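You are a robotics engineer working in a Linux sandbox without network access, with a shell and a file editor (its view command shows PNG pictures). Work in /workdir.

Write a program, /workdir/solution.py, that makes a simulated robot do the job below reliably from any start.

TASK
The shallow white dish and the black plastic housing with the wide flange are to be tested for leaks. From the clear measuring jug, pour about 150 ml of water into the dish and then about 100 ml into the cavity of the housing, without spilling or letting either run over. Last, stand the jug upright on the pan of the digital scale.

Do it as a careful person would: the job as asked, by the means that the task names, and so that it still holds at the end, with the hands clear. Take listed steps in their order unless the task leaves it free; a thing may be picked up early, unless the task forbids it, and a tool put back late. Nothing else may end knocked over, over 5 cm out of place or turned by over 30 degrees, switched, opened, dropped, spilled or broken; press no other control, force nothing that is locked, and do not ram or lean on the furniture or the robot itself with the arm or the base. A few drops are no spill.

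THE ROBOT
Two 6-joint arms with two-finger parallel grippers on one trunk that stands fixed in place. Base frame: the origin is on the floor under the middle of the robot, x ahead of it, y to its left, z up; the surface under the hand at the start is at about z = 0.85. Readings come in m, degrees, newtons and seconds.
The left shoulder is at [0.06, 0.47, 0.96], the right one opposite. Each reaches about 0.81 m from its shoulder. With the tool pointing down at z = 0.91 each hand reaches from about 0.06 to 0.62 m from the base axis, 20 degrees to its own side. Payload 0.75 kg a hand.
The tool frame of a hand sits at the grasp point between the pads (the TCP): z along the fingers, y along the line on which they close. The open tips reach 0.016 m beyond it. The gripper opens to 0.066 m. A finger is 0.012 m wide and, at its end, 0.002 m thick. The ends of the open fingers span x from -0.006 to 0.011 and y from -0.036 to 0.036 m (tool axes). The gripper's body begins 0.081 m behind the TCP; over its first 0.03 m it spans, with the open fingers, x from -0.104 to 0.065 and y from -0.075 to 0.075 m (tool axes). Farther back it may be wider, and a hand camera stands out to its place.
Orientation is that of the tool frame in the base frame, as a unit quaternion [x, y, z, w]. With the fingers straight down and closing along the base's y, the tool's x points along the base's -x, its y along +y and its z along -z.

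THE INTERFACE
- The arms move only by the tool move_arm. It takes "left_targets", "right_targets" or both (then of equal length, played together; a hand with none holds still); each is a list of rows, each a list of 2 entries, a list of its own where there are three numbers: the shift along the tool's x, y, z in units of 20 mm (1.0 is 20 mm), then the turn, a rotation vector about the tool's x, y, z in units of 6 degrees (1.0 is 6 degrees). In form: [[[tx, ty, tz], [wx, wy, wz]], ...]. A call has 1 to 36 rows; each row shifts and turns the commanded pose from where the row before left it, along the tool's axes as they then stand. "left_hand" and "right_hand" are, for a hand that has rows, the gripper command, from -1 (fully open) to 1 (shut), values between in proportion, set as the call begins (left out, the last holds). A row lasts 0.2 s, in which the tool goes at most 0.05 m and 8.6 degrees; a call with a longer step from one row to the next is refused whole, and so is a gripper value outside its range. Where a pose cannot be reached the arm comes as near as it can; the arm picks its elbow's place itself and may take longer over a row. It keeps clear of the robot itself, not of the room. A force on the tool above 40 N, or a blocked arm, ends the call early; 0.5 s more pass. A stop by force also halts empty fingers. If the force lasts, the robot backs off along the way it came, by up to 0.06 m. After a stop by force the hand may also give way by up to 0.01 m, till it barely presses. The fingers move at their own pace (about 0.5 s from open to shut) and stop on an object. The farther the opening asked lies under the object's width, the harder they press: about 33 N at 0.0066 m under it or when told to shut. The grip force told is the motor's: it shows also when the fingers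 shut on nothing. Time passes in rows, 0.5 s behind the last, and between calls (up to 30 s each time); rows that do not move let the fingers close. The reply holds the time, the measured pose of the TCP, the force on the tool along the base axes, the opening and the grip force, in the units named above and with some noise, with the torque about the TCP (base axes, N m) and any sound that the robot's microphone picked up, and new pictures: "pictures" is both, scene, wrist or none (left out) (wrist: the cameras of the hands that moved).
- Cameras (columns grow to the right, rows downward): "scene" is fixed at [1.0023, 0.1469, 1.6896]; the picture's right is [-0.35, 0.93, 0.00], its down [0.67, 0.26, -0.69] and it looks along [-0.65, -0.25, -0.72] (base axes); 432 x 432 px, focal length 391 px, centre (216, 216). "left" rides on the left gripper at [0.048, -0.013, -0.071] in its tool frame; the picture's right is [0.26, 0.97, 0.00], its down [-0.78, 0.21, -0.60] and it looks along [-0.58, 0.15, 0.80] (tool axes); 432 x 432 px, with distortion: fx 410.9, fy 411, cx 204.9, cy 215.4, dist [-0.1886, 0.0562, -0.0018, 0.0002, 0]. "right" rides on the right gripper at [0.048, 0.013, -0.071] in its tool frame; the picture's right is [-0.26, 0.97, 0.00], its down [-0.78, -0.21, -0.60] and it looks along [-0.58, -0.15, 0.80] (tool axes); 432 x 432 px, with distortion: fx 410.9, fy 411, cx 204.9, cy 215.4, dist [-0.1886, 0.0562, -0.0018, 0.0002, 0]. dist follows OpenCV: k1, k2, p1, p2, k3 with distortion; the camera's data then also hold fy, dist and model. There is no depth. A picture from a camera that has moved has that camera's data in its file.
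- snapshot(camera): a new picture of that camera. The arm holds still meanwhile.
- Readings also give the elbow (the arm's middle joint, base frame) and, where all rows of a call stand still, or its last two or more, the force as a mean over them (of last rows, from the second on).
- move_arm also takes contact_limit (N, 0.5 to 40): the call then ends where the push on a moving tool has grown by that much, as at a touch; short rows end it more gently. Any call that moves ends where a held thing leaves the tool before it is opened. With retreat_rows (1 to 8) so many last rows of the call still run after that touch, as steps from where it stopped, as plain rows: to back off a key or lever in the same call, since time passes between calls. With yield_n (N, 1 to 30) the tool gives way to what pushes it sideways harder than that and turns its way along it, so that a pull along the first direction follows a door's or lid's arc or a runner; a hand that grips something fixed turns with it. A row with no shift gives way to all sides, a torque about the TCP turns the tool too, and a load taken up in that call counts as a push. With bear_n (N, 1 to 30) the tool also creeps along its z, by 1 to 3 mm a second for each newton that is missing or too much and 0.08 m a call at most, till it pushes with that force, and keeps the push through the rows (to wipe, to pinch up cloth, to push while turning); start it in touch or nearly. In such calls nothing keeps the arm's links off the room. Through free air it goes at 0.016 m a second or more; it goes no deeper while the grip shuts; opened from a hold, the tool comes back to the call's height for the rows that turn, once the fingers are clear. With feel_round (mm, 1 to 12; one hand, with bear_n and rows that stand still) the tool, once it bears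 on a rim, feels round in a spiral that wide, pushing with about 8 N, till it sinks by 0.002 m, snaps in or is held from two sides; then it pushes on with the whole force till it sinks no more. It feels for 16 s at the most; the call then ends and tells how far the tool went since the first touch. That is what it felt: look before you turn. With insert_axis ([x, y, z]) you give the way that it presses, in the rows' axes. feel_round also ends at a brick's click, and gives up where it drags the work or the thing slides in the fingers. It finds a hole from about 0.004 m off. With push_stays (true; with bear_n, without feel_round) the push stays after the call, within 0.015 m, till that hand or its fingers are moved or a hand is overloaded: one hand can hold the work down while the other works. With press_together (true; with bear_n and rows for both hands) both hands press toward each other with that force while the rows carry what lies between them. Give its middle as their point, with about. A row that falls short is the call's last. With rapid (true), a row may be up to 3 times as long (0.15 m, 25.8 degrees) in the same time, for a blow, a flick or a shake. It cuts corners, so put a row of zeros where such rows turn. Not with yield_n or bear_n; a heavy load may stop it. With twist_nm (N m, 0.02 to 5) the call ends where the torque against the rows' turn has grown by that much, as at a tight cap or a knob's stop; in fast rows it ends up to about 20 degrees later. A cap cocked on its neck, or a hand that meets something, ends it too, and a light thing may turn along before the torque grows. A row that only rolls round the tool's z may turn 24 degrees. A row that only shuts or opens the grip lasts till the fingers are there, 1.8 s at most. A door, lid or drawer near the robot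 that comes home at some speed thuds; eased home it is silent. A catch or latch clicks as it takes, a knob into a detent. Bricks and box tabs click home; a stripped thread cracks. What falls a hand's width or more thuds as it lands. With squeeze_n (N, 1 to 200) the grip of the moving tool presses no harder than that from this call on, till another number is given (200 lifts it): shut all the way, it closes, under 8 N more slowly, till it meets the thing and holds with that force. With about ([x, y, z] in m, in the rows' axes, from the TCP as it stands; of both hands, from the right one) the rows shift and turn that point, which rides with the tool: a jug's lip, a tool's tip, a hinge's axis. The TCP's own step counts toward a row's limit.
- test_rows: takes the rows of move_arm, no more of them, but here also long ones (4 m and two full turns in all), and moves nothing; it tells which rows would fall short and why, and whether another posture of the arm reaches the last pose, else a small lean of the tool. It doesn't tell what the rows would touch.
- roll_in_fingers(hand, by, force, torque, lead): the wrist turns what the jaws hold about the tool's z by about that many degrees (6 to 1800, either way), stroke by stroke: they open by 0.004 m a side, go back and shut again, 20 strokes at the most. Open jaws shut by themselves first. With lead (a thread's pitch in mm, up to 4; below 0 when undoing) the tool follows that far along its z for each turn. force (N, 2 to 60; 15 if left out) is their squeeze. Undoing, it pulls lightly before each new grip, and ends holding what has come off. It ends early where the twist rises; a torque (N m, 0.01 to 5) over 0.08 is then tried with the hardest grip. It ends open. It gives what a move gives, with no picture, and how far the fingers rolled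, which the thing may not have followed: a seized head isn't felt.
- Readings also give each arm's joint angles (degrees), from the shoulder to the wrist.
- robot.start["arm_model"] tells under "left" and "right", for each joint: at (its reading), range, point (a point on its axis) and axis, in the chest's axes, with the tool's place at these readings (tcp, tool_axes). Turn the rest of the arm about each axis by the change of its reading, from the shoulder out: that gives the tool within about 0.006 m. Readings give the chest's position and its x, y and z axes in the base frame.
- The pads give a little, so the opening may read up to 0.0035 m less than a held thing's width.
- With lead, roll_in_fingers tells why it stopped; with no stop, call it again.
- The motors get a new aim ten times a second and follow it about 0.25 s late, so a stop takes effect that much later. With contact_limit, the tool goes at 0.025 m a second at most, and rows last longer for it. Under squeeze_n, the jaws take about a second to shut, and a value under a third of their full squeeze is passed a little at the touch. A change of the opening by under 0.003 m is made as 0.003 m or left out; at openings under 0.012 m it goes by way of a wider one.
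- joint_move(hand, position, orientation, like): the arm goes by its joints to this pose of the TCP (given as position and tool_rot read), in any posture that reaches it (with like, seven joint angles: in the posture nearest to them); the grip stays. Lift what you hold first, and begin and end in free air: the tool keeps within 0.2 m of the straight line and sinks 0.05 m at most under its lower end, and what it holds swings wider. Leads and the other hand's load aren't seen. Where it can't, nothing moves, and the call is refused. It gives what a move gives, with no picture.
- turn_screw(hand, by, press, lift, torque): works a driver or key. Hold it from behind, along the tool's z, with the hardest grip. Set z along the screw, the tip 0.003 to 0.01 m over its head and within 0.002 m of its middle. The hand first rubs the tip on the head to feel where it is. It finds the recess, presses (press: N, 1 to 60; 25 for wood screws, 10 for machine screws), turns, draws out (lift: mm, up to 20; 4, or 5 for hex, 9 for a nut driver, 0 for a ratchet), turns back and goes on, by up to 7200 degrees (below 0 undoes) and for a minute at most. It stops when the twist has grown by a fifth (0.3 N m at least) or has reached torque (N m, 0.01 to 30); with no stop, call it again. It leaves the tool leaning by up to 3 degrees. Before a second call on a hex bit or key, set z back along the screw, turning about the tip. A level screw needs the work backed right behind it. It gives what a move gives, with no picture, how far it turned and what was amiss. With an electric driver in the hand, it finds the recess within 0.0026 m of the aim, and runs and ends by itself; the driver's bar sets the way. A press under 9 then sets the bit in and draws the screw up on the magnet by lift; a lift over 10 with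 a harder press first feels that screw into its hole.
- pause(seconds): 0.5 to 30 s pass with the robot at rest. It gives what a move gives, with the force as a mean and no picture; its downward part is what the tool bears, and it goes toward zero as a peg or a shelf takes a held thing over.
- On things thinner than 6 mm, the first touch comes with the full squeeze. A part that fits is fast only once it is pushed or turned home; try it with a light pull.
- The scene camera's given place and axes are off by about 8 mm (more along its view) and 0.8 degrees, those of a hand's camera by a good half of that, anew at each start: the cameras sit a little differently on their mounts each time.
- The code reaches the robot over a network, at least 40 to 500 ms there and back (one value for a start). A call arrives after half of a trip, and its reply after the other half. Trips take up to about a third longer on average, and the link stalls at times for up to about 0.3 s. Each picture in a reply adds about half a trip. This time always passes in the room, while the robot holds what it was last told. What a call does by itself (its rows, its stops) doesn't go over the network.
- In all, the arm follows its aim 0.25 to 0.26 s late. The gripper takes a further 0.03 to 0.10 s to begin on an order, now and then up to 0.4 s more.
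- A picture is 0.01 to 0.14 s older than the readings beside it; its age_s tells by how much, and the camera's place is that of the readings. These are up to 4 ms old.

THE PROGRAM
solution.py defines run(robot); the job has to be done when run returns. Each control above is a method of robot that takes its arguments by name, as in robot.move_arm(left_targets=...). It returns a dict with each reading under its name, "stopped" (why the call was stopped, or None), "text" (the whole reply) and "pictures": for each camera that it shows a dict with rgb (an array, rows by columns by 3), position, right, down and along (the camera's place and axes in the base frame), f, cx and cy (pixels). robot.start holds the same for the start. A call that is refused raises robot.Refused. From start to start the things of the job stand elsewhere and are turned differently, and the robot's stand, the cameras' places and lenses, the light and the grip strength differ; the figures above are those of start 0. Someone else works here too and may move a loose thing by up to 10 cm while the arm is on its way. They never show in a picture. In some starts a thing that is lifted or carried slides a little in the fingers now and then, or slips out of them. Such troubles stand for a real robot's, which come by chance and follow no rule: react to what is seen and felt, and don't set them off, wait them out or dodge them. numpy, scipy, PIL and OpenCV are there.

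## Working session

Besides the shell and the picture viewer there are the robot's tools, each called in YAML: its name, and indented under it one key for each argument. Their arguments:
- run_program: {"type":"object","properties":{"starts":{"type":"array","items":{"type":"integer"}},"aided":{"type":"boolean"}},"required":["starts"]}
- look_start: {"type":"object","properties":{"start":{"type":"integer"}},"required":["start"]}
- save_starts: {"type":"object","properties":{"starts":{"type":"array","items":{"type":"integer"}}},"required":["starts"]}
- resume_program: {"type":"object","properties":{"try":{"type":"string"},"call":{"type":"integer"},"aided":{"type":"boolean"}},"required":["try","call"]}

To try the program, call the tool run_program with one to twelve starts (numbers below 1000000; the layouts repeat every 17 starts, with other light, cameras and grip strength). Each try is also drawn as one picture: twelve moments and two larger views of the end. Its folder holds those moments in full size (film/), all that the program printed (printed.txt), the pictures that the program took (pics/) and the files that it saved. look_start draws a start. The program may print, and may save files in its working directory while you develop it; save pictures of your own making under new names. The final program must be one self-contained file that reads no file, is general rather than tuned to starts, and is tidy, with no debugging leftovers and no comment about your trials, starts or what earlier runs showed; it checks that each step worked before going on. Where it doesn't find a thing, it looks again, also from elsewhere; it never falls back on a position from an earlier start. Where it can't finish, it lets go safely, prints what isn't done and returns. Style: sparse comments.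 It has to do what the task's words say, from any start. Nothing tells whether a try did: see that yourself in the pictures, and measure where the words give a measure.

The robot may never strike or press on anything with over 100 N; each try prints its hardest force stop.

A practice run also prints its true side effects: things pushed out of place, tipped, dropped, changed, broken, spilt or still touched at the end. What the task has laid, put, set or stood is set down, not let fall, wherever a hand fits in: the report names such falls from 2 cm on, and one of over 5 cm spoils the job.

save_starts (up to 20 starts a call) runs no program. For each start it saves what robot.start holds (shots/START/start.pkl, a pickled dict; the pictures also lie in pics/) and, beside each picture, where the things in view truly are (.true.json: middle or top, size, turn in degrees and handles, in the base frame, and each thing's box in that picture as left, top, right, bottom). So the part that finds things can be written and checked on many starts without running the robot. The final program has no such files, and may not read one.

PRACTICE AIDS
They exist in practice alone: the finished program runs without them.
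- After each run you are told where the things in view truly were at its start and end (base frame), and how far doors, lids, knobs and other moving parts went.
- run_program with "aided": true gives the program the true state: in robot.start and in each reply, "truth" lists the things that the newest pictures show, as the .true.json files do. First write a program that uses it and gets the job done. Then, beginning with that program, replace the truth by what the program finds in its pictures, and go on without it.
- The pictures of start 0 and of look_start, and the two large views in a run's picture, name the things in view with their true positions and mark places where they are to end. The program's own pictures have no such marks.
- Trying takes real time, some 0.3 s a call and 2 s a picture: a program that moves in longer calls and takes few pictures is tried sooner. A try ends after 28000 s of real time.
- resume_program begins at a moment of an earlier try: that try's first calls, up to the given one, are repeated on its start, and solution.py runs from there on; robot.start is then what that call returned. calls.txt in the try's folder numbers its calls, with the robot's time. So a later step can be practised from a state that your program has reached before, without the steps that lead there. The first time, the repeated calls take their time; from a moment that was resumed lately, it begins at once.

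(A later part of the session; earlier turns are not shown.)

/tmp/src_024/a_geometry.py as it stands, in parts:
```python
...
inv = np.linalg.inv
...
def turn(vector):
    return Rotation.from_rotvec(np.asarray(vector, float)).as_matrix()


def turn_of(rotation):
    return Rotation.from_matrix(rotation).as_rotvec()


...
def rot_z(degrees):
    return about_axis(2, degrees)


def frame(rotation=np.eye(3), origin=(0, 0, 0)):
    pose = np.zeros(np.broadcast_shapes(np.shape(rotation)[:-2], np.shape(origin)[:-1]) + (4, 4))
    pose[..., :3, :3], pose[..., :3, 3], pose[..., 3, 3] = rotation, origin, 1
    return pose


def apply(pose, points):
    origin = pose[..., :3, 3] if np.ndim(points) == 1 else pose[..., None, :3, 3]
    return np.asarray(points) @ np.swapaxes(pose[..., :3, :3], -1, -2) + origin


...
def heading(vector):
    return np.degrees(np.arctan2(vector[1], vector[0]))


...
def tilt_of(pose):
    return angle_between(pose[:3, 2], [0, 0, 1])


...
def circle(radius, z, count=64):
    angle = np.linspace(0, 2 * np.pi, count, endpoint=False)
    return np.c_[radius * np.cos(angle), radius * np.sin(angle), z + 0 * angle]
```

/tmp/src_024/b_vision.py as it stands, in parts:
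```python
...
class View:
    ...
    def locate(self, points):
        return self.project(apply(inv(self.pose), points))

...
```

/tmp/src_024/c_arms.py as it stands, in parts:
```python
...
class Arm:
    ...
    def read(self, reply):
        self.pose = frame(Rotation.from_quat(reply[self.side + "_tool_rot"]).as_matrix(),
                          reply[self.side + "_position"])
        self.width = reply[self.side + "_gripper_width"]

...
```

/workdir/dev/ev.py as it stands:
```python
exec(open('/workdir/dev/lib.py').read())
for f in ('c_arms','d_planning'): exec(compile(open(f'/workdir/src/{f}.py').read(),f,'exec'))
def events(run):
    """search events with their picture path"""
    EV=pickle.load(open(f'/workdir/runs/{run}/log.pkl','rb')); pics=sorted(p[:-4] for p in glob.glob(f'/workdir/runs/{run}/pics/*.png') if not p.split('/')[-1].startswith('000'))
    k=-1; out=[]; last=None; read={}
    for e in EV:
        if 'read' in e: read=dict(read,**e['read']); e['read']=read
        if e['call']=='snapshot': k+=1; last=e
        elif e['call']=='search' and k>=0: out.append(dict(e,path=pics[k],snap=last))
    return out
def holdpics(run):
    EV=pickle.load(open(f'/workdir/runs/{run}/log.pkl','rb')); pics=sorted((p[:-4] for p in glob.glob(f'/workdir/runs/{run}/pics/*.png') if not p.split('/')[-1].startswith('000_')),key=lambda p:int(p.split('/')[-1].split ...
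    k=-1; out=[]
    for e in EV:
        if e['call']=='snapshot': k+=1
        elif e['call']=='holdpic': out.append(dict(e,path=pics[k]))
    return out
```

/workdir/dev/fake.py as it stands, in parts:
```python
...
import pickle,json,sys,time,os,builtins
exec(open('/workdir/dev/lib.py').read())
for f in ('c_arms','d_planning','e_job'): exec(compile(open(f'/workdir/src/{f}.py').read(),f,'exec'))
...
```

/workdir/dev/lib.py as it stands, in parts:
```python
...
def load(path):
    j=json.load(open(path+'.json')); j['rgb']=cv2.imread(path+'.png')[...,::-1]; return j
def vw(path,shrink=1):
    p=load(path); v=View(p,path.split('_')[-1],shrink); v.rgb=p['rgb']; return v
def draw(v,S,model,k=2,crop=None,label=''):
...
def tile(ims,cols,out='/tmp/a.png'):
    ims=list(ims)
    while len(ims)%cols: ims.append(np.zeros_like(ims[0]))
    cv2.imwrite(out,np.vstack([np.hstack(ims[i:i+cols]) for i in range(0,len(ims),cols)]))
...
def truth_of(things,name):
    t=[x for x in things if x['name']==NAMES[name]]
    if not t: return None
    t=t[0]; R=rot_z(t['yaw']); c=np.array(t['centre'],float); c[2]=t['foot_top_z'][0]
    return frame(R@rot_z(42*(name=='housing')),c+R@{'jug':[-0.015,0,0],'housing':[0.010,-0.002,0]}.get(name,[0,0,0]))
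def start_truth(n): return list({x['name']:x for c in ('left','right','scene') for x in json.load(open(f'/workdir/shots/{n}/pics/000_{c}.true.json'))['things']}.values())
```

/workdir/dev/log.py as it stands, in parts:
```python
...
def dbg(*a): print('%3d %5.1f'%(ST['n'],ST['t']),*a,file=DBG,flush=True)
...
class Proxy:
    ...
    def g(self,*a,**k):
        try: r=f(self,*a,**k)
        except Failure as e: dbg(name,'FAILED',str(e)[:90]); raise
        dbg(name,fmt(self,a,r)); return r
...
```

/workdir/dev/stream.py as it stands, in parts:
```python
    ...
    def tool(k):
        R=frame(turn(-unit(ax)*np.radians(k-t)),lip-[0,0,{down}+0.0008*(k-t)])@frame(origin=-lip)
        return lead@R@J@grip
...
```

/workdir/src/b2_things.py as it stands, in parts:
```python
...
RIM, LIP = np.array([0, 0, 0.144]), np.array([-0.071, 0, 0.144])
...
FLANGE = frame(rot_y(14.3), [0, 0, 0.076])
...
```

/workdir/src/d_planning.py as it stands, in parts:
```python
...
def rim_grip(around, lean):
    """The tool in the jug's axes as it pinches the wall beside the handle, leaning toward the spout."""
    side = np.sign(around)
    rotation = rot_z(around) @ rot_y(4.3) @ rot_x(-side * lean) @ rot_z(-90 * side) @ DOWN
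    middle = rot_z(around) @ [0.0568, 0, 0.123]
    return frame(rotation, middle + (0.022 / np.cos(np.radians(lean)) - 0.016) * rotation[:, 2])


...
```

```bash
cd /workdir && cat > dev/rel.py <<'EOF'
exec(open('/workdir/dev/ev.py').read())
from scipy.optimize import least_squares
def pose_of(r,s): return frame(Rotation.from_quat(r[s+'_tool_rot']).as_matrix(),r[s+'_position'])
def true_jug(T,J,tcp,g):
    T=T['things'] if isinstance(T,dict) else T; t=[x for x in T if x['name']=='measuring jug']
    if not t: return None
    t=t[0]; c=np.array(t['centre']); h=np.array(t['handles'][0])
    def pose(x): return frame(turn(x[:3])@J[:3,:3],J[:3,3]+x[3:])
    def res(x):
        P=pose(x); return np.r_[(apply(P,[0.015,0,0.072])-c)/0.0004,(apply(P,[0.095,0,0.080])-h)/0.0004,(tilt_of(P)-t['tilt'])/0.4,x[:3]/0.1,(apply(P,g)-tcp)/0.012]
    return pose(least_squares(res,np.zeros(6)).x)
if __name__=='__main__':
    run,a,b=sys.argv[1],int(sys.argv[2]),int(sys.argv[3]); read={}; np.set_printoptions(precision=1)
    for e in pickle.load(open(f'runs/{run}/log.pkl','rb')):
        if 'read' not in e: continue
        read.update(e['read'])
        if a<=e['n']<=b and e['hold'] and e['call']=='move_arm' and e['hold'][0]+'_position' in e['read']:
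            s=e['hold'][0]; tool=pose_of(read,s); g=rim_grip(*e['hold'][1:]); J=tool@inv(g); T=true_jug(e['truth'],tool@inv(e['grip']),tool[:3,3],e['grip'][:3,3])
            if T is None: continue
            print(e['n'],'t%.0f'%e['t'],'w%.1f'%(1000*read[s+'_gripper_width']),'tilt %.1f'%tilt_of(T),'rot',np.degrees(turn_of(J[:3,:3].T@T[:3,:3])),'tcp',(apply(inv(T),tool[:3,3])-g[:3,3])*1000,'low %.0f'%(1000*apply(T,circle(0.05,0,32))[:,2].min()-850),'foot',(T[:3,3]*1000).round()[:2],'F',np.round(read[s+'_force']))
EOF
python dev/rel.py 026_start99 9 22; python dev/rel.py 026_start99 58 66; python dev/rel.py 026_start99 91 113; echo; python dev/rel.py 026_start74 16 48
```

```text
9 t21 w7.8 tilt 2.1 rot [ 2.9  2.3 -4.6] tcp [ 2.8 10.7 -1.8] low 50 foot [ 375. -383.] F [  4.   1. -16.]
10 t26 w7.1 tilt 4.0 rot [-3.3 -0.5 -8.3] tcp [ 0.2  7.7 -6.2] low 25 foot [114. -14.] F [-0.  0.  0.]
11 t30 w7.1 tilt 4.0 rot [-3.2 -0.5 -8.2] tcp [ 0.5  8.1 -6.1] low 23 foot [113. -13.] F [ 1. -2. -2.]
13 t34 w7.1 tilt 4.0 rot [-3.3  0.3 -8.2] tcp [-0.1  7.9 -6.5] low 24 foot [112. -13.] F [-0. -3. -2.]
15 t38 w7.1 tilt 4.0 rot [-3.2 -0.2 -8.8] tcp [ 0.2  8.1 -6.2] low 22 foot [113. -14.] F [-0. -2. -2.]
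17 t47 w6.5 tilt 44.8 rot [  6.1   0.9 -10.3] tcp [ 5.7 14.9  4.8] low 29 foot [ 657. -372.] F [-20. -12.  -6.]
19 t50 w6.5 tilt 45.8 rot [  4.9   1.1 -10.2] tcp [ 5.1 14.5  5. ] low 40 foot [ 663. -374.] F [-18. -13.  -6.]
20 t50 w6.5 tilt 45.8 rot [  6.8   1.1 -10.2] tcp [ 4.9 15.6  5.6] low 41 foot [ 667. -373.] F [-13. -10.  -5.]
21 t52 w6.5 tilt 48.9 rot [  3.8   1.1 -10.8] tcp [ 6.  13.3  4.7] low 49 foot [ 666. -379.] F [-0. -2.  0.]
59 t73 w6.5 tilt 66.8 rot [ 5.9  0.7 -9.8] tcp [ 6.6 15.5  6.6] low 48 foot [ 669. -388.] F [-13. -12.   0.]
60 t76 w6.1 tilt 66.8 rot [ 5.8  0.9 -9.9] tcp [ 6.7 15.5  6.7] low 48 foot [ 669. -387.] F [-4. -2.  0.]
61 t80 w6.1 tilt 46.9 rot [  2.4   1.4 -10.7] tcp [ 6.1 11.7  3.1] low 51 foot [ 662. -377.] F [  2.   2. -12.]
62 t82 w6.1 tilt 46.9 rot [  2.4   1.2 -10.6] tcp [ 6.5 11.8  3.4] low 52 foot [ 662. -377.] F [  2.   3. -11.]
63 t86 w6.1 tilt 46.8 rot [  5.3   1.2 -10.3] tcp [ 5.8 14.5  5. ] low 55 foot [ 666. -376.] F [ 6.  5. -9.]
64 t92 w6.1 tilt 1.0 rot [  4.9   0.1 -11.6] tcp [ 1.6 14.  -1.4] low 2 foot [116. -11.] F [-2. 21. -5.]
65 t93 w6.1 tilt 2.1 rot [  4.3   0.  -11.4] tcp [ 1.6 14.  -1.8] low 20 foot [111.  -6.] F [-2. 20. -4.]
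66 t97 w6.1 tilt 2.1 rot [  4.4  -0.  -11.4] tcp [ 1.3 13.8 -1.6] low 20 foot [111.  -7.] F [-3. 16. -4.]
91 t144 w8.2 tilt 1.0 rot [ 2.   1.5 -1.9] tcp [-2.1 12.1 -5.9] low 23 foot [115.  -9.] F [  1.   1. -13.]
92 t148 w8.2 tilt 0.0 rot [ 2.8  1.4 -1.8] tcp [-2.  12.5 -5.5] low 26 foot [115.  -7.] F [  0.   4. -11.]
93 t151 w8.2 tilt 2.0 rot [-1.   1.8 -1.8] tcp [-3.2  8.7 -8.5] low 35 foot [111.  -9.] F [-0.  2.  3.]
95 t155 w8.2 tilt 2.0 rot [-1.4  1.2 -2.1] tcp [-2.7  8.6 -8.6] low 31 foot [112. -11.] F [0. 1. 2.]
97 t161 w8.2 tilt 2.0 rot [-1.2  1.5 -2.1] tcp [-2.6  8.4 -8.7] low 30 foot [112. -11.] F [ 1. -2.  0.]
99 t170 w6.5 tilt 66.7 rot [-2.  -4.   0.3] tcp [ 1.   3.5 -4.3] low 41 foot [ 664. -383.] F [-17. -13.  -1.]
101 t172 w6.5 tilt 67.5 rot [ 0.7 -4.1 -0.2] tcp [ 1.3  4.5 -3. ] low 45 foot [ 671. -382.] F [-3. -1. -1.]
102 t173 w6.5 tilt 67.8 rot [ 0. -4.  0.] tcp [ 1.2  4.9 -3. ] low 44 foot [ 669. -383.] F [ 9.  9. -2.]
103 t174 w6.5 tilt 67.7 rot [-0.9 -3.9  0.2] tcp [ 0.7  4.1 -3.4] low 42 foot [ 668. -384.] F [10.  8. -6.]
104 t175 w6.5 tilt 69.8 rot [ 0.8 -3.6  0.4] tcp [ 1.3  5.4 -2. ] low 54 foot [ 669. -385.] F [-2. -2. -2.]
105 t178 w6.5 tilt 72.6 rot [ 3.  -3.9  0.9] tcp [ 1.5  6.3 -0.9] low 64 foot [ 672. -384.] F [-6. -4.  2.]
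106 t179 w6.5 tilt 73.8 rot [ 1.1 -4.2  0.6] tcp [ 1.7  5.6 -1.9] low 66 foot [ 670. -385.] F [ 2. -0.  2.]
107 t182 w6.5 tilt 73.8 rot [ 1.1 -4.1  0.6] tcp [ 1.7  5.5 -1.7] low 65 foot [ 670. -385.] F [-0. -2.  1.]
108 t184 w6.5 tilt 67.4 rot [-2.8 -3.3 -0.2] tcp [ 1.   2.8 -5.1] low 67 foot [ 664. -384.] F [ -1.   0. -11.]
109 t186 w6.5 tilt 67.5 rot [ 0.4 -3.5 -0.3] tcp [ 1.7  4.4 -2.8] low 68 foot [ 670. -383.] F [ 2.  2. -9.]
110 t190 w6.5 tilt 67.5 rot [ 0.5 -3.7 -0. ] tcp [ 1.4  4.7 -2.6] low 70 foot [ 670. -383.] F [ 4.  4. -9.]
111 t196 w6.5 tilt 7.0 rot [-2.  -4.5 -1.2] tcp [ -4.7   4.1 -11.2] low 11 foot [124. -21.] F [  2. -15.  -4.]
112 t196 w6.5 tilt 6.0 rot [-1.8 -4.5 -1.1] tcp [ -5.1   4.1 -10.9] low 14 foot [118. -16.] F [  2. -15.  -4.]
113 t200 w6.5 tilt 6.0 rot [-1.8 -4.8 -1. ] tcp [ -4.5   4.2 -11.2] low 14 foot [117. -14.] F [  2. -10.  -2.]

17 t50 w6.9 tilt 45.1 rot [-3.2  1.3  9.5] tcp [-8.5  9.5 14. ] low 29 foot [ 667. -216.] F [-16. -14.  -3.]
19 t54 w6.9 tilt 45.9 rot [-6.3  1.1  8.4] tcp [-8.7  6.5 12.2] low 36 foot [ 671. -216.] F [-14. -14.  -4.]
20 t55 w6.9 tilt 46.1 rot [-4.7  1.   9.2] tcp [-8.9  8.9 13.5] low 35 foot [ 673. -217.] F [-6. -5. -5.]
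21 t56 w6.9 tilt 46.9 rot [-7.4  0.5  8.6] tcp [-7.9  5.7 12.1] low 36 foot [ 672. -220.] F [ 2.  1. -5.]
22 t58 w6.9 tilt 49.8 rot [-8.2  0.5  8.5] tcp [-7.7  5.1 11.9] low 47 foot [ 674. -221.] F [ 8.  5. -2.]
24 t64 w6.9 tilt 59.0 rot [-6.4  0.4  8.9] tcp [-5.7  8.2 15.4] low 50 foot [ 678. -228.] F [-5. -7. -0.]
25 t65 w6.9 tilt 59.8 rot [-8.9  0.5  9.2] tcp [-6.9  6.  13.8] low 51 foot [ 676. -230.] F [-5. -7. -1.]
26 t68 w6.9 tilt 60.0 rot [-6.9  0.5  9.9] tcp [-6.4  8.  15.4] low 50 foot [ 678. -229.] F [-6. -6. -1.]
27 t71 w6.9 tilt 46.1 rot [-3.8  1.3  9.2] tcp [-7.8  7.9 14.1] low 52 foot [ 672. -214.] F [  4.   5. -12.]
28 t73 w6.9 tilt 46.1 rot [-4.   1.2  9.2] tcp [-7.3  8.1 14.3] low 53 foot [ 672. -214.] F [  4.   6. -11.]
29 t79 w6.2 tilt 3.0 rot [-2.6 -1.8  9. ] tcp [-17.9   5.6  -2.6] low 23 foot [116. -24.] F [  3. -16.  -7.]
30 t81 w6.2 tilt 3.0 rot [-3.4 -2.5  8.1] tcp [-17.    5.   -3.2] low 25 foot [114. -19.] F [  1. -13.  -6.]
32 t86 w6.2 tilt 3.0 rot [-3.5 -2.7  8.1] tcp [-17.3   5.1  -3.2] low 25 foot [114. -18.] F [ 0. -8. -4.]
34 t92 w6.2 tilt 3.0 rot [ 2.1 -2.4  8.9] tcp [-17.3   8.9   0.4] low 25 foot [118. -11.] F [ 0. -5. -2.]
36 t101 w5.7 tilt 55.6 rot [-4.1 -3.3  9.6] tcp [-8.1  5.6 10. ] low 29 foot [ 672. -228.] F [-8. -8. -2.]
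38 t105 w5.7 tilt 56.6 rot [ 1.  -2.7 10. ] tcp [-8.2 10.8 13.7] low 37 foot [ 682. -220.] F [-13. -13.  -3.]
39 t106 w5.7 tilt 56.8 rot [-1.4 -3.2  9.8] tcp [-8.4  8.6 12.4] low 39 foot [ 682. -222.] F [-0.  0. -2.]
40 t107 w5.7 tilt 56.8 rot [-1.4 -3.1  9.9] tcp [-8.8  8.5 12.6] low 39 foot [ 682. -223.] F [ 8.  8. -4.]
41 t109 w5.7 tilt 59.9 rot [-2.7 -3.6 10. ] tcp [-7.8  7.3 12.3] low 50 foot [ 680. -229.] F [ 1. -1.  2.]
42 t114 w5.7 tilt 68.7 rot [ 0.4 -2.9 10.3] tcp [-6.2 11.4 15.4] low 51 foot [ 683. -228.] F [-1. -3.  1.]
43 t115 w5.7 tilt 69.5 rot [ 3.1 -3.3 11.2] tcp [-6.  13.8 16.9] low 51 foot [ 686. -226.] F [-0. -3.  2.]
44 t116 w5.7 tilt 69.7 rot [ 0.5 -3.6 10.9] tcp [-5.9 11.8 15.7] low 53 foot [ 684. -228.] F [4. 4. 1.]
45 t119 w5.6 tilt 69.7 rot [ 0.5 -3.6 10.6] tcp [-5.7 11.7 15.8] low 52 foot [ 684. -228.] F [-2. -5.  1.]
46 t122 w5.6 tilt 56.5 rot [-3.7 -2.9  9.9] tcp [-7.6  5.4 11.2] low 53 foot [ 675. -225.] F [  1.   3. -12.]
47 t124 w5.6 tilt 56.7 rot [-3.6 -3.  10.1] tcp [-7.4  5.5 11.2] low 55 foot [ 676. -225.] F [  3.   4. -11.]
48 t130 w5.0 tilt 5.0 rot [-0.5 -6.2  8.4] tcp [-18.    3.3  -5.5] low 20 foot [119. -27.] F [  2. -15.  -5.]
```

```bash
cd /workdir && cat > /tmp/creep.py <<'EOF'
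__name__='x'; exec(open('/workdir/dev/rel.py').read())
R=[]
for run in sorted(glob.glob('runs/014_*')+glob.glob('runs/018_*')+glob.glob('runs/02[456]_*')):
    EV=[e for e in pickle.load(open(run+'/log.pkl','rb')) if 'read' in e]; read={}
    for e in EV: read.update(e['read']); e['r']=dict(read)
    N={e['n']:e for e in EV}; last=None
    for l in open(run+'/dbg.txt'):
        if ' pick (' in l: last=None
        if ' measure V' in l:
            e=N[int(l.split()[0])]; s=e['hold'][0]; tool=pose_of(e['r'],s); g=rim_grip(*e['hold'][1:]); J=tool@inv(g); T=true_jug(e['truth'],tool@inv(e['grip']),tool[:3,3],e['grip'][:3,3])
            if T is None: continue
            cur=np.array([1000*e['r'][s+'_gripper_width'],-np.degrees(turn_of(J[:3,:3].T@T[:3,:3]))[1]])
            if last is not None: R.append((e['hold'][2],last[0],*(cur-last),int(run.split('start')[1])))
            last=cur
R=np.array(R)
for lean in (0,12,24,35):
    r=R[R[:,0]==lean]; print('lean',lean,len(r),'w',np.percentile(r[:,1],[0,50,100]).round(1))
    print('  ',' '.join('%.1f:%+.1f/%+.1f'%tuple(x[1:4]) for x in r[np.argsort(-r[:,3])] if lean>=24 or x[3]>1.5 or x[2]<-0.35))
EOF
python /tmp/creep.py
```

```text
lean 0 90 w [2.3 2.6 4. ]
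   3.1:-0.6/-1.0 3.6:-1.1/-2.0 2.8:-0.4/-2.9 3.0:-0.4/-2.9 3.2:-0.6/-4.1 4.0:-0.5/-6.0 3.8:-0.6/-6.6 3.6:-1.0/-6.6
lean 12 44 w [2.4 2.7 4.2]
   3.8:-0.4/+0.4 4.2:-0.4/-0.9 4.0:-0.4/-2.3
lean 24 30 w [2.5 3.8 5.7]
   2.8:-0.2/+1.1 5.4:-0.3/+0.8 5.2:-2.2/+0.7 5.2:-0.2/+0.7 2.9:+0.0/+0.5 2.6:+0.0/+0.5 4.8:-0.2/+0.4 4.0:+0.0/+0.3 2.7:-0.1/+0.2 3.5:+0.0/+0.2 3.0:-0.4/+0.2 3.0:-0.4/+0.1 4.8:-1.0/+0.0 5.2:-0.2/-0.0 4.0:+0.0/-0.1 4.0:+0.0/-0.1 5.7:-0.3/-0.2 3.7:-0.2/-0.2 5.0:-0.2/-0.3 2.7:+0.0/-0.3 2.5:+0.0/-0.4 2.7:+0.0/-0.4 3.8:+0.0/-0.8 2.6:+0.0/-1.1 4.1:-1.1/-1.2 3.4:-0.5/-1.5 3.8:-1.1/-1.8 3.8:+0.0/-2.3 2.5:+0.0/-2.5 3.4:-0.6/-13.0
lean 35 36 w [3.2 7.  8.6]
   7.0:-4.3/+14.7 7.8:-3.3/+13.9 8.2:-1.7/+6.4 7.0:-1.1/+6.2 8.3:-2.3/+4.7 6.5:-1.5/+3.8 6.2:-1.2/+3.5 7.3:-0.4/+2.8 6.7:-0.5/+2.3 6.9:-0.7/+2.3 5.6:-0.8/+1.9 7.9:+0.0/+0.9 6.9:-0.3/+0.4 6.7:+0.0/+0.3 7.5:-0.5/+0.2 3.8:+0.0/+0.1 8.4:-0.2/+0.0 6.2:-0.3/-0.0 5.9:-0.3/-0.1 7.4:-0.2/-0.1 7.1:-1.0/-0.1 8.3:-0.4/-0.3 7.4:-0.4/-0.3 8.2:-0.4/-0.3 8.6:-0.2/-0.5 8.3:-0.2/-0.5 6.9:+0.0/-0.6 3.2:-0.4/-0.6 4.2:-0.4/-0.7 7.0:-0.4/-0.7 6.9:+0.0/-0.8 8.1:-0.3/-0.8 5.6:-2.4/-1.0 6.0:-0.3/-1.4 7.8:-0.8/-1.5 8.0:-0.6/-2.3
```

```bash
cd /workdir && ls runs/026_start73 runs/026_start73/film; python dev/rel.py 026_start73 84 90 | cut -c1-150;  python dev/rel.py 026_start73 96 107| cut -c1-150; python dev/rel.py 026_start73 192 202| cut -c1-150; python - <<'EOF'
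import cv2,glob,numpy as np
P=sorted(glob.glob('/workdir/runs/026_start73/pics/*scene.png'),key=lambda p:int(p.split('/')[-1].split('_')[0]))
print([p.split('/')[-1][:3] for p in P])
ims=[cv2.resize(cv2.imread(p)[130:330,90:400],None,fx=2.4,fy=2.4,interpolation=cv2.INTER_CUBIC) for p in (P[0],P[-1])]
cv2.imwrite('/tmp/a.png',np.hstack(ims))
EOF
```

```text
runs/026_start73:
calls.txt
dbg.txt
film
film.png
log.pkl
pics
printed.txt
solution.py

runs/026_start73/film:
00_0s.png
01_35s.png
02_82s.png
03_122s.png
04_132s.png
05_140s.png
06_209s.png
07_272s.png
08_306s.png
09_337s.png
10_401s.png
11_422s.png
85 t148 w2.8 tilt 66.9 rot [ 6.1 -2.1  3.3] tcp [ 3.1  4.3 -3.8] low 68 foot [ 670. -257.] F [-1. -3.  0.]
86 t149 w2.8 tilt 66.9 rot [ 6.  -1.7  3.4] tcp [ 2.9  4.3 -3.9] low 68 foot [ 671. -256.] F [5. 4. 2.]
87 t152 w2.8 tilt 66.9 rot [ 6.  -1.8  3.4] tcp [ 2.5  4.4 -3.7] low 67 foot [ 671. -256.] F [3. 2. 1.]
88 t156 w2.8 tilt 47.8 rot [ 7.9 -2.   2.8] tcp [ 1.4  3.4 -4.5] low 75 foot [ 666. -245.] F [  0.   2. -10.]
89 t158 w2.8 tilt 47.9 rot [ 5.6 -2.3  2.7] tcp [ 1.7  1.9 -5.6] low 77 foot [ 665. -248.] F [  2.   1. -10.]
90 t164 w2.6 tilt 1.2 rot [ 5.3 -2.8  2.3] tcp [ 4.   4.7 -3.3] low 21 foot [107.   4.] F [1. 3. 3.]
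96 t185 w2.6 tilt 60.5 rot [ 8.5 -1.4  2.8] tcp [2.8 6.4 7.6] low 33 foot [ 674. -248.] F [3. 4. 2.]
98 t188 w2.6 tilt 61.6 rot [ 6.7 -1.6  2. ] tcp [3.  5.1 6.4] low 34 foot [ 677. -252.] F [-5. -3.  0.]
99 t189 w2.6 tilt 61.9 rot [ 3.7 -1.8  2.2] tcp [3.7 3.6 5.3] low 34 foot [ 674. -257.] F [-3. -3.  0.]
100 t190 w2.6 tilt 61.7 rot [ 3.9 -1.6  2.3] tcp [3.  3.1 5.3] low 35 foot [ 674. -257.] F [-5. -6. -2.]
101 t192 w2.6 tilt 64.7 rot [ 5.4 -1.2  2.6] tcp [3.  4.8 6.4] low 43 foot [ 678. -255.] F [4. 1. 3.]
102 t193 w2.6 tilt 66.8 rot [ 4.7 -1.5  2.6] tcp [3.5 4.3 6.8] low 42 foot [ 677. -256.] F [3. 1. 2.]
103 t194 w2.6 tilt 67.8 rot [ 4.9 -1.9  2.6] tcp [3.9 3.9 6.5] low 42 foot [ 678. -256.] F [-0. -4.  0.]
104 t198 w2.6 tilt 67.8 rot [ 4.9 -1.7  2.5] tcp [3.6 4.6 5.8] low 41 foot [ 677. -256.] F [-3. -4.  0.]
105 t200 w2.6 tilt 60.0 rot [ 3.1 -0.1  2.7] tcp [ 3.   2.7 10.1] low 39 foot [ 674. -258.] F [ -2.   0. -12.]
106 t202 w2.6 tilt 59.9 rot [2.3 0.1 1.9] tcp [ 3.4  2.4 10.2] low 41 foot [ 674. -259.] F [  0.   1. -11.]
107 t208 w2.6 tilt 4.0 rot [ 1.7 -0.5  2.4] tcp [ 3.7  3.5 13.4] low -8 foot [103.   9.] F [ 0. 20.  0.]
193 t349 w2.4 tilt 68.0 rot [-8.7 -6.2  3. ] tcp [-10.5  13.8 -11. ] low 98 foot [433. 450.] F [1. 0. 2.]
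195 t357 w2.4 tilt 76.9 rot [-12.7  -5.5   3.6] tcp [-11.7  13.   -9.1] low 108 foot [437. 441.] F [0. 2. 2.]
196 t358 w2.4 tilt 76.9 rot [-13.8  -5.4   2.6] tcp [-12.4  12.   -8.8] low 108 foot [437. 439.] F [1. 1. 1.]
197 t360 w2.4 tilt 77.9 rot [-12.4  -5.8   3.7] tcp [-11.5  12.8  -9. ] low 110 foot [436. 440.] F [2. 0. 2.]
198 t363 w2.4 tilt 77.8 rot [-14.1  -5.5   3. ] tcp [-12.1  11.5  -8.1] low 110 foot [437. 439.] F [1. 2. 1.]
199 t366 w2.4 tilt 59.0 rot [-8.5 -6.6  2.5] tcp [-10.7  10.   -9.9] low 110 foot [429. 457.] F [ -1.  -1. -10.]
200 t371 w2.4 tilt 59.0 rot [-8.3 -6.7  2.3] tcp [-10.5   9.   -9.9] low 111 foot [429. 457.] F [ 4. -6. -4.]
201 t377 w2.4 tilt 1.0 rot [-6.9 -5.9 -0.7] tcp [0.2 6.1 6.2] low 18 foot [121.   1.] F [-4. 15. -5.]
202 t378 w2.4 tilt 1.2 rot [-6.  -5.7 -0.6] tcp [-0.   6.6  6.2] low 20 foot [119.  -5.] F [-4. 15. -5.]
['000', '005', '007', '041', '044', '063', '069', '071', '073', '075', '077', '079', '081', '083', '085', '087', '089', '091', '093', '095', '097', '099', '115', '150', '153', '169', '173', '176', '181', '184', '239', '249', '250']
```

View /tmp/a.png

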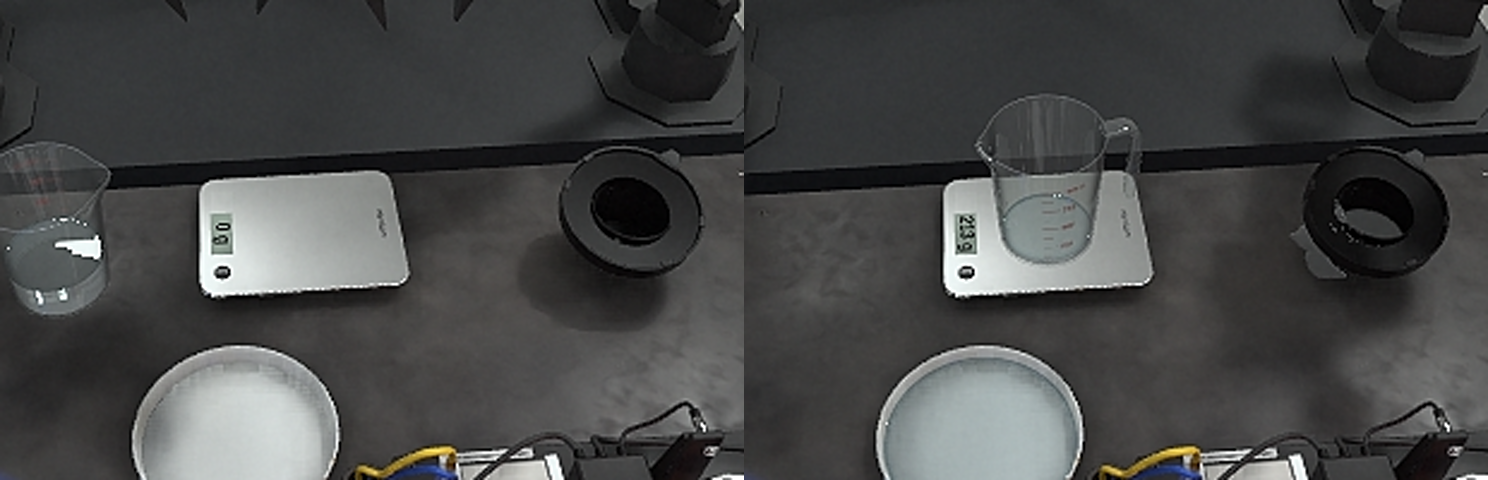

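```bash
cd /workdir && cat > /tmp/sp.py <<'EOF'
__name__='x'; exec(open('/workdir/dev/rel.py').read())
run=sys.argv[1]; a,b=int(sys.argv[2]),int(sys.argv[3]); read={}; np.set_printoptions(precision=0); H=None
EV=pickle.load(open(f'runs/{run}/log.pkl','rb')); pics=sorted((p[:-4] for p in glob.glob(f'runs/{run}/pics/*.png') if not p.split('/')[-1].startswith('000_')),key=lambda p:int(p.split('/')[-1].split('_')[0])); k=-1; ims=[]
for e in EV:
    if 'read' not in e: continue
    read.update(e['read']); T=e['truth']; T=T['things'] if isinstance(T,dict) else T
    h=truth_of(T,'housing'); H=h if h is not None else H
    if e['call']=='snapshot': k+=1
    if a<=e['n']<=b and e['hold']:
        s=e['hold'][0]; tool=pose_of(read,s); J=true_jug(e['truth'],tool@inv(e['grip']),tool[:3,3],e['grip'][:3,3])
        if e['call']=='move_arm': print(e['n'],'tilt %.0f'%tilt_of(J),'lip from cavity (ahead,left,up)',1000*(apply(J,LIP)-(H@FLANGE)[:3,3])@rot_z(heading(J[:3,2])),'flange normal',100*(H@FLANGE)[:3,2]@rot_z(heading(J[:3,2])))
        else:
            v=vw(pics[k]); c=(v.locate(apply(H@FLANGE,[0,0,0.01]))*2).astype(int).clip(250,864-250); ims.append(draw(v,None,None,2)[c[1]-250:c[1]+250,c[0]-250:c[0]+250])
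ims.append(cv2.resize(cv2.imread(f'runs/{run}/film/09_337s.png'),(500,500)))
tile(ims[-3:],3)
EOF
python /tmp/sp.py 026_start73 190 200
```

```text
191 tilt 68 lip from cavity (ahead,left,up) [-10.  -3.  57.] flange normal [-9. 23. 97.]
193 tilt 68 lip from cavity (ahead,left,up) [-10.   2.  57.] flange normal [-8. 23. 97.]
195 tilt 77 lip from cavity (ahead,left,up) [-7. -1. 45.] flange normal [-9. 23. 97.]
196 tilt 77 lip from cavity (ahead,left,up) [-5. -5. 45.] flange normal [-10.  23.  97.]
197 tilt 78 lip from cavity (ahead,left,up) [-7. -1. 45.] flange normal [-9. 23. 97.]
198 tilt 78 lip from cavity (ahead,left,up) [-6. -5. 44.] flange normal [-10.  23.  97.]
199 tilt 59 lip from cavity (ahead,left,up) [-16.  -5.  90.] flange normal [-8. 24. 97.]
200 tilt 59 lip from cavity (ahead,left,up) [-16.  -5.  91.] flange normal [-8. 24. 97.]
```

View /tmp/a.png

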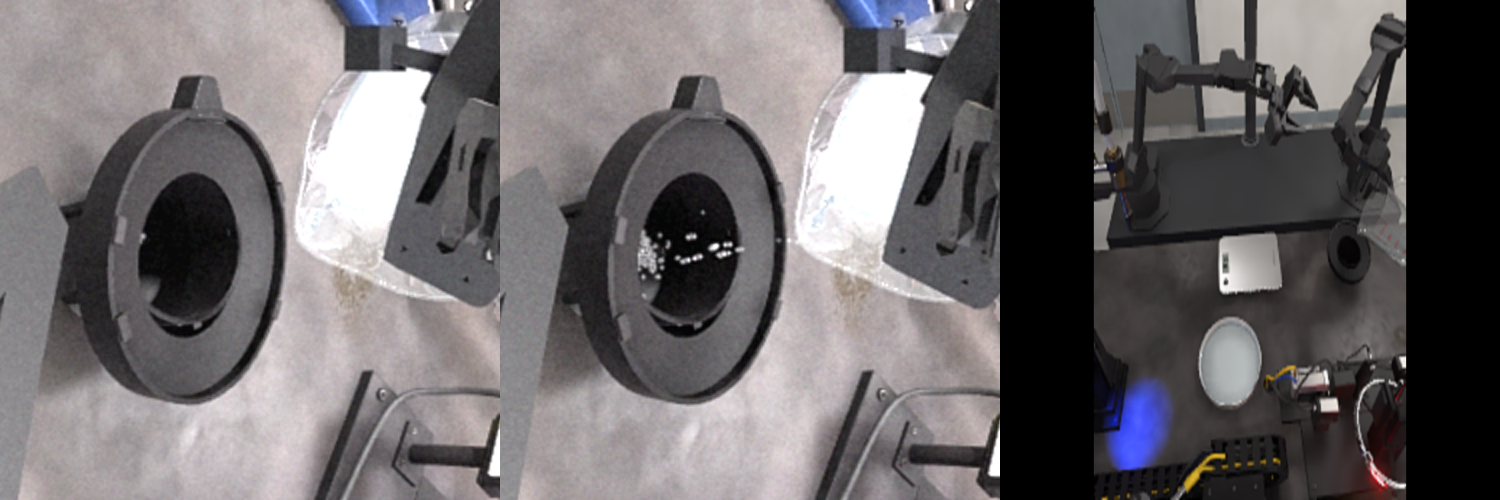

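```bash
cd /workdir && cat > dev/puddles.py <<'EOF'
exec(open('/workdir/dev/lib.py').read())
ims=[]
for run in sys.argv[1:]:
    P=sorted(glob.glob(run+'/pics/*scene.png'),key=lambda p:int(p.split('/')[-1].split('_')[0]))
    v=vw(P[-1][:-4]); H=truth_of(start_truth(int(run.split('start')[1])%17),'housing'); c=v.locate(apply(H,[0,0,0.03])).astype(int).clip(45,432-45)
    im=v.rgb[c[1]-45:c[1]+45,c[0]-45:c[0]+45,::-1].astype(np.float32); im=np.clip(im*110/np.median(im),0,255).astype(np.uint8)
    im=cv2.resize(im,(260,260),interpolation=cv2.INTER_CUBIC); cv2.putText(im,run[5:],(3,14),0,0.5,(0,255,255),1); ims.append(im)
tile(ims,6)
EOF
python dev/puddles.py runs/024_start{51,53,54,58,60,61,65} runs/025_* runs/026_*
```

```text
(no output)
```

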